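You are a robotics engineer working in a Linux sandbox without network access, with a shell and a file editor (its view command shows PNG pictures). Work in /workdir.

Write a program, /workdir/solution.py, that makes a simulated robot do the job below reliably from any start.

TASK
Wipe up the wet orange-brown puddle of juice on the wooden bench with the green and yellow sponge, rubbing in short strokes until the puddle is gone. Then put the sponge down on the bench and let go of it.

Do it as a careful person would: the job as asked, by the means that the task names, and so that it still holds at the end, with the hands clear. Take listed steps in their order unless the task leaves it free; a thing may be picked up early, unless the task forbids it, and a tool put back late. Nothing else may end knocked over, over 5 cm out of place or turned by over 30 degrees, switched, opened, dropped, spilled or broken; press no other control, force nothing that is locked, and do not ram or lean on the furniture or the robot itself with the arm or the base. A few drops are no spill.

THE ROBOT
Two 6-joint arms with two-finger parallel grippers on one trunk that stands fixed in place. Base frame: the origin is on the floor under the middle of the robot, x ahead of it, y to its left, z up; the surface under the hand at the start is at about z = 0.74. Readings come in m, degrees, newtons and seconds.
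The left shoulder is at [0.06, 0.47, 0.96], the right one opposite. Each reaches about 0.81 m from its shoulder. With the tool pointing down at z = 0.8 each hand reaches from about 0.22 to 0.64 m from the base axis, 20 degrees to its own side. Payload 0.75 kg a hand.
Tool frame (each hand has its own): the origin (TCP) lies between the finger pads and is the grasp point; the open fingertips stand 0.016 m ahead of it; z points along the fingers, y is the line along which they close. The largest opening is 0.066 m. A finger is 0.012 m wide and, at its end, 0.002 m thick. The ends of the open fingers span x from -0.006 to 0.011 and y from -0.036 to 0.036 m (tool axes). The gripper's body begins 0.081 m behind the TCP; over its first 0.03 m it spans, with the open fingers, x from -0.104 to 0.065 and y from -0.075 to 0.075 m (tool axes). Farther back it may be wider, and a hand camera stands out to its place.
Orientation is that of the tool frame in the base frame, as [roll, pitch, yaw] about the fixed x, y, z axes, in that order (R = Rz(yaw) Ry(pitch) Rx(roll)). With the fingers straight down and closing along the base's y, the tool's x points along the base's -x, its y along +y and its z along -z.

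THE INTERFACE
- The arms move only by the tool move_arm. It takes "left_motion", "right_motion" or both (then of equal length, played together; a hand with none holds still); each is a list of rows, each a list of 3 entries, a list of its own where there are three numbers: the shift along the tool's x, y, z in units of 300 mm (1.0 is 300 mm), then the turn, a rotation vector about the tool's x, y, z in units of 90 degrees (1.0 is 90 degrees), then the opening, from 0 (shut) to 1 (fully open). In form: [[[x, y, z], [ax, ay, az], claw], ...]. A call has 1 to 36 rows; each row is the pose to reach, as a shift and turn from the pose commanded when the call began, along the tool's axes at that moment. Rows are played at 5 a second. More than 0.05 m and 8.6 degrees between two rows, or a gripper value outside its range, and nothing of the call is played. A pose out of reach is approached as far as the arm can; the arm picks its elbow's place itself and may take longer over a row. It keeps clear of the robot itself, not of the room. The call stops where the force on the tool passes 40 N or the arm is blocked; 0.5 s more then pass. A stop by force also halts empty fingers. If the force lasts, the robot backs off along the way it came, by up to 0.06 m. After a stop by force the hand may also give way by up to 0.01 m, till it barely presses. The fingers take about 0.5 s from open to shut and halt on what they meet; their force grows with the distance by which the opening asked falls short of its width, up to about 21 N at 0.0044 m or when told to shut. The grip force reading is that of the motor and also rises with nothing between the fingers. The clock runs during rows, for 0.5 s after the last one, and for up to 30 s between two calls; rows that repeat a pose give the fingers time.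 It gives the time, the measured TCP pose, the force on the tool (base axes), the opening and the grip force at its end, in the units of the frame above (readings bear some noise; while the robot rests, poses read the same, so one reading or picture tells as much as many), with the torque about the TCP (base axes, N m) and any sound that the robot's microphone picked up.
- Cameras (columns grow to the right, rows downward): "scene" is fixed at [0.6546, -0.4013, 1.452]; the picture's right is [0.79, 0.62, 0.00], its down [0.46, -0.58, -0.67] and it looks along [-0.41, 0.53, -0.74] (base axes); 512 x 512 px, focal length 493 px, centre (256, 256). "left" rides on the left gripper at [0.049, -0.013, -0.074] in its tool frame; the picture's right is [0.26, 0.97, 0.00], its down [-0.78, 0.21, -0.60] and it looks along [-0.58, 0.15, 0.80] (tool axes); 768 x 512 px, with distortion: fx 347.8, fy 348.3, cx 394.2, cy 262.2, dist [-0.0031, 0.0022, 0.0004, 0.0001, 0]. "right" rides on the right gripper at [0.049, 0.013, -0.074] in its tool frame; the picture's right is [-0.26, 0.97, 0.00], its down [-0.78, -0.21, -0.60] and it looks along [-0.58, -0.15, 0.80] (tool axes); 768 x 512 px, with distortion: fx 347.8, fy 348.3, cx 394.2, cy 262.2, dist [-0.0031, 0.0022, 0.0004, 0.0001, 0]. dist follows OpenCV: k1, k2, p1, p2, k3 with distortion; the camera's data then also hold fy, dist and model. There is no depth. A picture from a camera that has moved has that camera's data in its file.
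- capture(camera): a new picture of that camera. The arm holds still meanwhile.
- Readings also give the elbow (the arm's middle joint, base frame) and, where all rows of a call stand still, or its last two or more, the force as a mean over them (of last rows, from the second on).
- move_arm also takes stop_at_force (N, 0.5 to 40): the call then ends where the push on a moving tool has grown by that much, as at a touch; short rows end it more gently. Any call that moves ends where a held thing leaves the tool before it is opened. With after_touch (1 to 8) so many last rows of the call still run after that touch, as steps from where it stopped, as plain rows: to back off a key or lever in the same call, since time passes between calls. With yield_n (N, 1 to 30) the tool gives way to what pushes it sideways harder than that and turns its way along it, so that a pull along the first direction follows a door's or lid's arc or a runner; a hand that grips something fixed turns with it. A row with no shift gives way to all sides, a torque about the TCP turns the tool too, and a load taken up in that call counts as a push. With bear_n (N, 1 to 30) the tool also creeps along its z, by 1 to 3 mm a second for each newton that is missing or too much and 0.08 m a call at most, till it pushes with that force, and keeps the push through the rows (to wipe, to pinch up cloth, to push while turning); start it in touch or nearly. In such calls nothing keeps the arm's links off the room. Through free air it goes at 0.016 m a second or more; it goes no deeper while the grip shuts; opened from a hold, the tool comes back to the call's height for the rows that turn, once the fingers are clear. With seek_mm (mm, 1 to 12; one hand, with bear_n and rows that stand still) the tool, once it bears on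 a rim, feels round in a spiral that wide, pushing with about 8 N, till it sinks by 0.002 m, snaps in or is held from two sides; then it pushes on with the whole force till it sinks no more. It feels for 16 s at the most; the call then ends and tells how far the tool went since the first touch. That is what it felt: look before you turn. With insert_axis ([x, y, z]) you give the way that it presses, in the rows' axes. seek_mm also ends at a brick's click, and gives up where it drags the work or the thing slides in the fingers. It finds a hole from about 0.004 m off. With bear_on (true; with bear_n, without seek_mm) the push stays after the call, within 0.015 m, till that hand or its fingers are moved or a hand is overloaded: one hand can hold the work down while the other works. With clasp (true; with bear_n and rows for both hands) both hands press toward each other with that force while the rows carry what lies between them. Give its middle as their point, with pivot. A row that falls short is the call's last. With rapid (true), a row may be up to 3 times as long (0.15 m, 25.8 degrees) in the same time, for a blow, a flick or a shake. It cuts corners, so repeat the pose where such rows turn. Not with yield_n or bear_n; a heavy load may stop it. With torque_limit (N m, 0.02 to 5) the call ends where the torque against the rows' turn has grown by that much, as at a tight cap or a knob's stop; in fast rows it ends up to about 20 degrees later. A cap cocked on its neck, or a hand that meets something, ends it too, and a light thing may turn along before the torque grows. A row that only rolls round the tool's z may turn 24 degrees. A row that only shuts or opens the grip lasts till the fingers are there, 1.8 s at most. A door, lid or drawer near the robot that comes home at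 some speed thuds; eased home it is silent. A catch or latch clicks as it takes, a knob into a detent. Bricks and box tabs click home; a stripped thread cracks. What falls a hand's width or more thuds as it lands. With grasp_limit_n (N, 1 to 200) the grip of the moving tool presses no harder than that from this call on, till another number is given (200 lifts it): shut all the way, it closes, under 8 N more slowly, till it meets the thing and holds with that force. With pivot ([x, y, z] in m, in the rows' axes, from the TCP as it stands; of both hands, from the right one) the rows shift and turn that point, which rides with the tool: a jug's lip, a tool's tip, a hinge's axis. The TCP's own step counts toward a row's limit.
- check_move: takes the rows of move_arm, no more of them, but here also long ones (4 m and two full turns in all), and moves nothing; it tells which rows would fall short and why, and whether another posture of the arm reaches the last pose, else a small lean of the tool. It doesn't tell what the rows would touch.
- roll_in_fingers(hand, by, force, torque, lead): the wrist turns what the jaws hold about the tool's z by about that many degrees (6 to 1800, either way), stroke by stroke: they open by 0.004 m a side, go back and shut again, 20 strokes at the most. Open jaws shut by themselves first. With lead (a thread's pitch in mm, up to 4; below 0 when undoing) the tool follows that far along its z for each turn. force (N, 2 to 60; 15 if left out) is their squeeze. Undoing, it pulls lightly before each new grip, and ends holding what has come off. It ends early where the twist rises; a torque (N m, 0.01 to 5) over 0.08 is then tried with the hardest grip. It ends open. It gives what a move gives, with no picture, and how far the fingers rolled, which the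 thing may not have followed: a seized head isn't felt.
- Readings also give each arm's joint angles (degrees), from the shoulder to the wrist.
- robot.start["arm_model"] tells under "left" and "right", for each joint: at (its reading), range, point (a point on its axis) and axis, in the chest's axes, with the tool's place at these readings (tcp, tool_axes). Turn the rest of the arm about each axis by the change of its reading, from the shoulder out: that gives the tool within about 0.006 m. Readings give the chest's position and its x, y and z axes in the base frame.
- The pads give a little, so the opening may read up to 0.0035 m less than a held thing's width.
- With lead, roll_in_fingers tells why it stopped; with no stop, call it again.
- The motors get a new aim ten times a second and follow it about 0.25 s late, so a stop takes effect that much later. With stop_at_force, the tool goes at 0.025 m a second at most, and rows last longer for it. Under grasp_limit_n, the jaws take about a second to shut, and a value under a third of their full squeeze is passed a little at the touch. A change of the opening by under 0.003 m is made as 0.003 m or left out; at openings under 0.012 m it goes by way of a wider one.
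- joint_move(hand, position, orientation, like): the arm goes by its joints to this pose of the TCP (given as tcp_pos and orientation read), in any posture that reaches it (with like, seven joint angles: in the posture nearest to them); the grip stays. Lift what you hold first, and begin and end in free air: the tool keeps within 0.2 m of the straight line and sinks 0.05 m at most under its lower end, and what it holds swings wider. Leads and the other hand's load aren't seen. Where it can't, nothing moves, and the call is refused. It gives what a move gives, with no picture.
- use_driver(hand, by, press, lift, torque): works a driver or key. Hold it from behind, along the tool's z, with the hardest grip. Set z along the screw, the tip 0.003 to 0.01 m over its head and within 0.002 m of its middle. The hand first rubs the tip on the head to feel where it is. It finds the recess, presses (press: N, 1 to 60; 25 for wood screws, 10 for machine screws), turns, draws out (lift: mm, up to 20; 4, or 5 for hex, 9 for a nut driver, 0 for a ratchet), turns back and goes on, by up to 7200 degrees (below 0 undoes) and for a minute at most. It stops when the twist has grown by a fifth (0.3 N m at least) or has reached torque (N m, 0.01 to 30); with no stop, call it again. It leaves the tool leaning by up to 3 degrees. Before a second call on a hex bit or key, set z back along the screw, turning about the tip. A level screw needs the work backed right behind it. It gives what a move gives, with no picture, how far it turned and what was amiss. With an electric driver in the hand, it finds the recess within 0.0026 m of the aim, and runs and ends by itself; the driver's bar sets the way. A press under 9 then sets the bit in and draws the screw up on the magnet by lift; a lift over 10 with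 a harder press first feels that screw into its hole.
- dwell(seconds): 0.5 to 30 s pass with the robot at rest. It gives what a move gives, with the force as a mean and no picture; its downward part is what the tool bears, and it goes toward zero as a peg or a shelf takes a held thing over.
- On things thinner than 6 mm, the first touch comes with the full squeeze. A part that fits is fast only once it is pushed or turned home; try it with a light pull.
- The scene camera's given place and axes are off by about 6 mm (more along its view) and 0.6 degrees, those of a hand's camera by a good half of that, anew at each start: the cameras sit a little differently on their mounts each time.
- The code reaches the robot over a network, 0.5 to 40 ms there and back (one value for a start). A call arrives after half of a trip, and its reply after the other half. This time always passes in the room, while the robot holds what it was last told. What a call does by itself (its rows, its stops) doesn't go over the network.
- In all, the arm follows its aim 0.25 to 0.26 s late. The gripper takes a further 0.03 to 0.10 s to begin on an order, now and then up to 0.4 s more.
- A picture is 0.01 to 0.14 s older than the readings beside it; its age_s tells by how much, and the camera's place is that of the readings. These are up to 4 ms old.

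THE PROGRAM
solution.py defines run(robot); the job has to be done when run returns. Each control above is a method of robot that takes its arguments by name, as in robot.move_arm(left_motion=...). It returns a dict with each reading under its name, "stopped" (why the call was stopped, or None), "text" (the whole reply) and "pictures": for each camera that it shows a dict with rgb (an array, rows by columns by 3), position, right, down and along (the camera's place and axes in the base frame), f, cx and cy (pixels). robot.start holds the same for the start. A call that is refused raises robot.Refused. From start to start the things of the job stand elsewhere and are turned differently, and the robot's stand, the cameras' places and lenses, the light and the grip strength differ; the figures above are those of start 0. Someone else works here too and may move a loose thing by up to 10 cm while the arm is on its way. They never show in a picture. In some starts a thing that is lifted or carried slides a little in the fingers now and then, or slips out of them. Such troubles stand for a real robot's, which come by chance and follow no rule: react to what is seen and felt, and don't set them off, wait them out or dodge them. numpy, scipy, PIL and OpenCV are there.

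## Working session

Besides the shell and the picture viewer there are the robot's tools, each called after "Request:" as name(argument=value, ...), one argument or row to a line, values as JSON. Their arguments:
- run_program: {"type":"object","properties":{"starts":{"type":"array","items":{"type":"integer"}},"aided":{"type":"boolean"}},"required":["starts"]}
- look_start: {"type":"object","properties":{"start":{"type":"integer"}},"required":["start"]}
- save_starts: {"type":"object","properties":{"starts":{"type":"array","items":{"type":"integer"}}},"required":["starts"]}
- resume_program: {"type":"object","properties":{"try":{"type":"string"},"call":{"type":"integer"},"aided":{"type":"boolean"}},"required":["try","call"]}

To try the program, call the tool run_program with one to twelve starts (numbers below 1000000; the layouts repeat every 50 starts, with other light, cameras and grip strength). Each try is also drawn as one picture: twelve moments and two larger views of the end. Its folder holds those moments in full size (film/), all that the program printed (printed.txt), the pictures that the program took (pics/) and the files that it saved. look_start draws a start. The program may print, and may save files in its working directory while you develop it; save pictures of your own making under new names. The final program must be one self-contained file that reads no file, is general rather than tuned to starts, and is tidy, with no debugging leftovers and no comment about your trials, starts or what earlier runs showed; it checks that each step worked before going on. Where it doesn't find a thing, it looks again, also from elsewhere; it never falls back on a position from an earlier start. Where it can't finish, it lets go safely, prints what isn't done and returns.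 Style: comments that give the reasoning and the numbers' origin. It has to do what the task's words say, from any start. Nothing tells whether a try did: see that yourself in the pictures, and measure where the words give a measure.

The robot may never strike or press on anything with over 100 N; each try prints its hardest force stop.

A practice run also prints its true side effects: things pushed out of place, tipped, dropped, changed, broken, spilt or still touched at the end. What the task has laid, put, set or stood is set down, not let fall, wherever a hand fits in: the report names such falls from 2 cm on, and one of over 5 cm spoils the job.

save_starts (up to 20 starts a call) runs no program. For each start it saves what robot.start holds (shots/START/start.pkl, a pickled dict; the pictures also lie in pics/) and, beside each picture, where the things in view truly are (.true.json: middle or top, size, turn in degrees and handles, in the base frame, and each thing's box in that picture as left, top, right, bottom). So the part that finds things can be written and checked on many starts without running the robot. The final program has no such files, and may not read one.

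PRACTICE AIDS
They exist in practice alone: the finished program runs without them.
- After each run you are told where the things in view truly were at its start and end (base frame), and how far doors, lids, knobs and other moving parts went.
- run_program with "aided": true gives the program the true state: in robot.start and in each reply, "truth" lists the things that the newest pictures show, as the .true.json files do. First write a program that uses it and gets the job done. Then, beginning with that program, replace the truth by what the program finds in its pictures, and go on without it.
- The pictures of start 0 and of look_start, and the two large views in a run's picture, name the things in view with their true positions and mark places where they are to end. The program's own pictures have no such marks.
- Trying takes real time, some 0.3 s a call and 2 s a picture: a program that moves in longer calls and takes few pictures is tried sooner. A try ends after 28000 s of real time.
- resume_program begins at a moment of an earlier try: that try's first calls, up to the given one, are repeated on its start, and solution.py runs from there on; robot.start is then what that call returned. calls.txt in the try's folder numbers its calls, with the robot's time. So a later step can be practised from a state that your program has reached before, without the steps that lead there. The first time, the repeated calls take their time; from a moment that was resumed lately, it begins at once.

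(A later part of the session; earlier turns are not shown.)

View /workdir/dev/a.png

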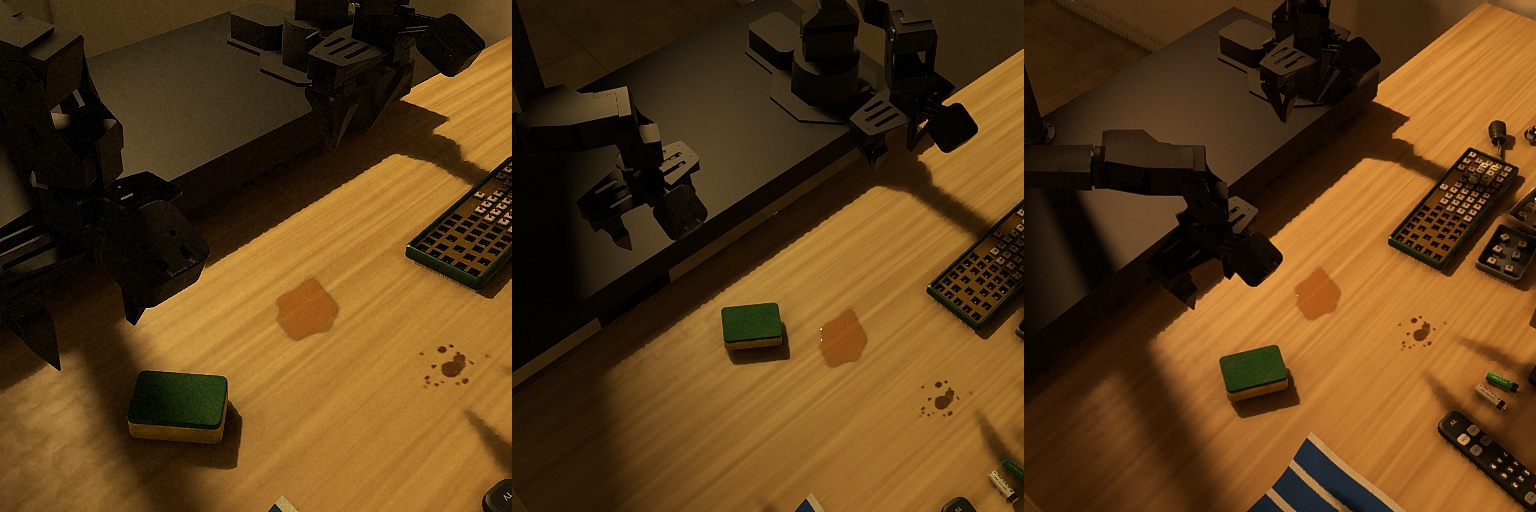

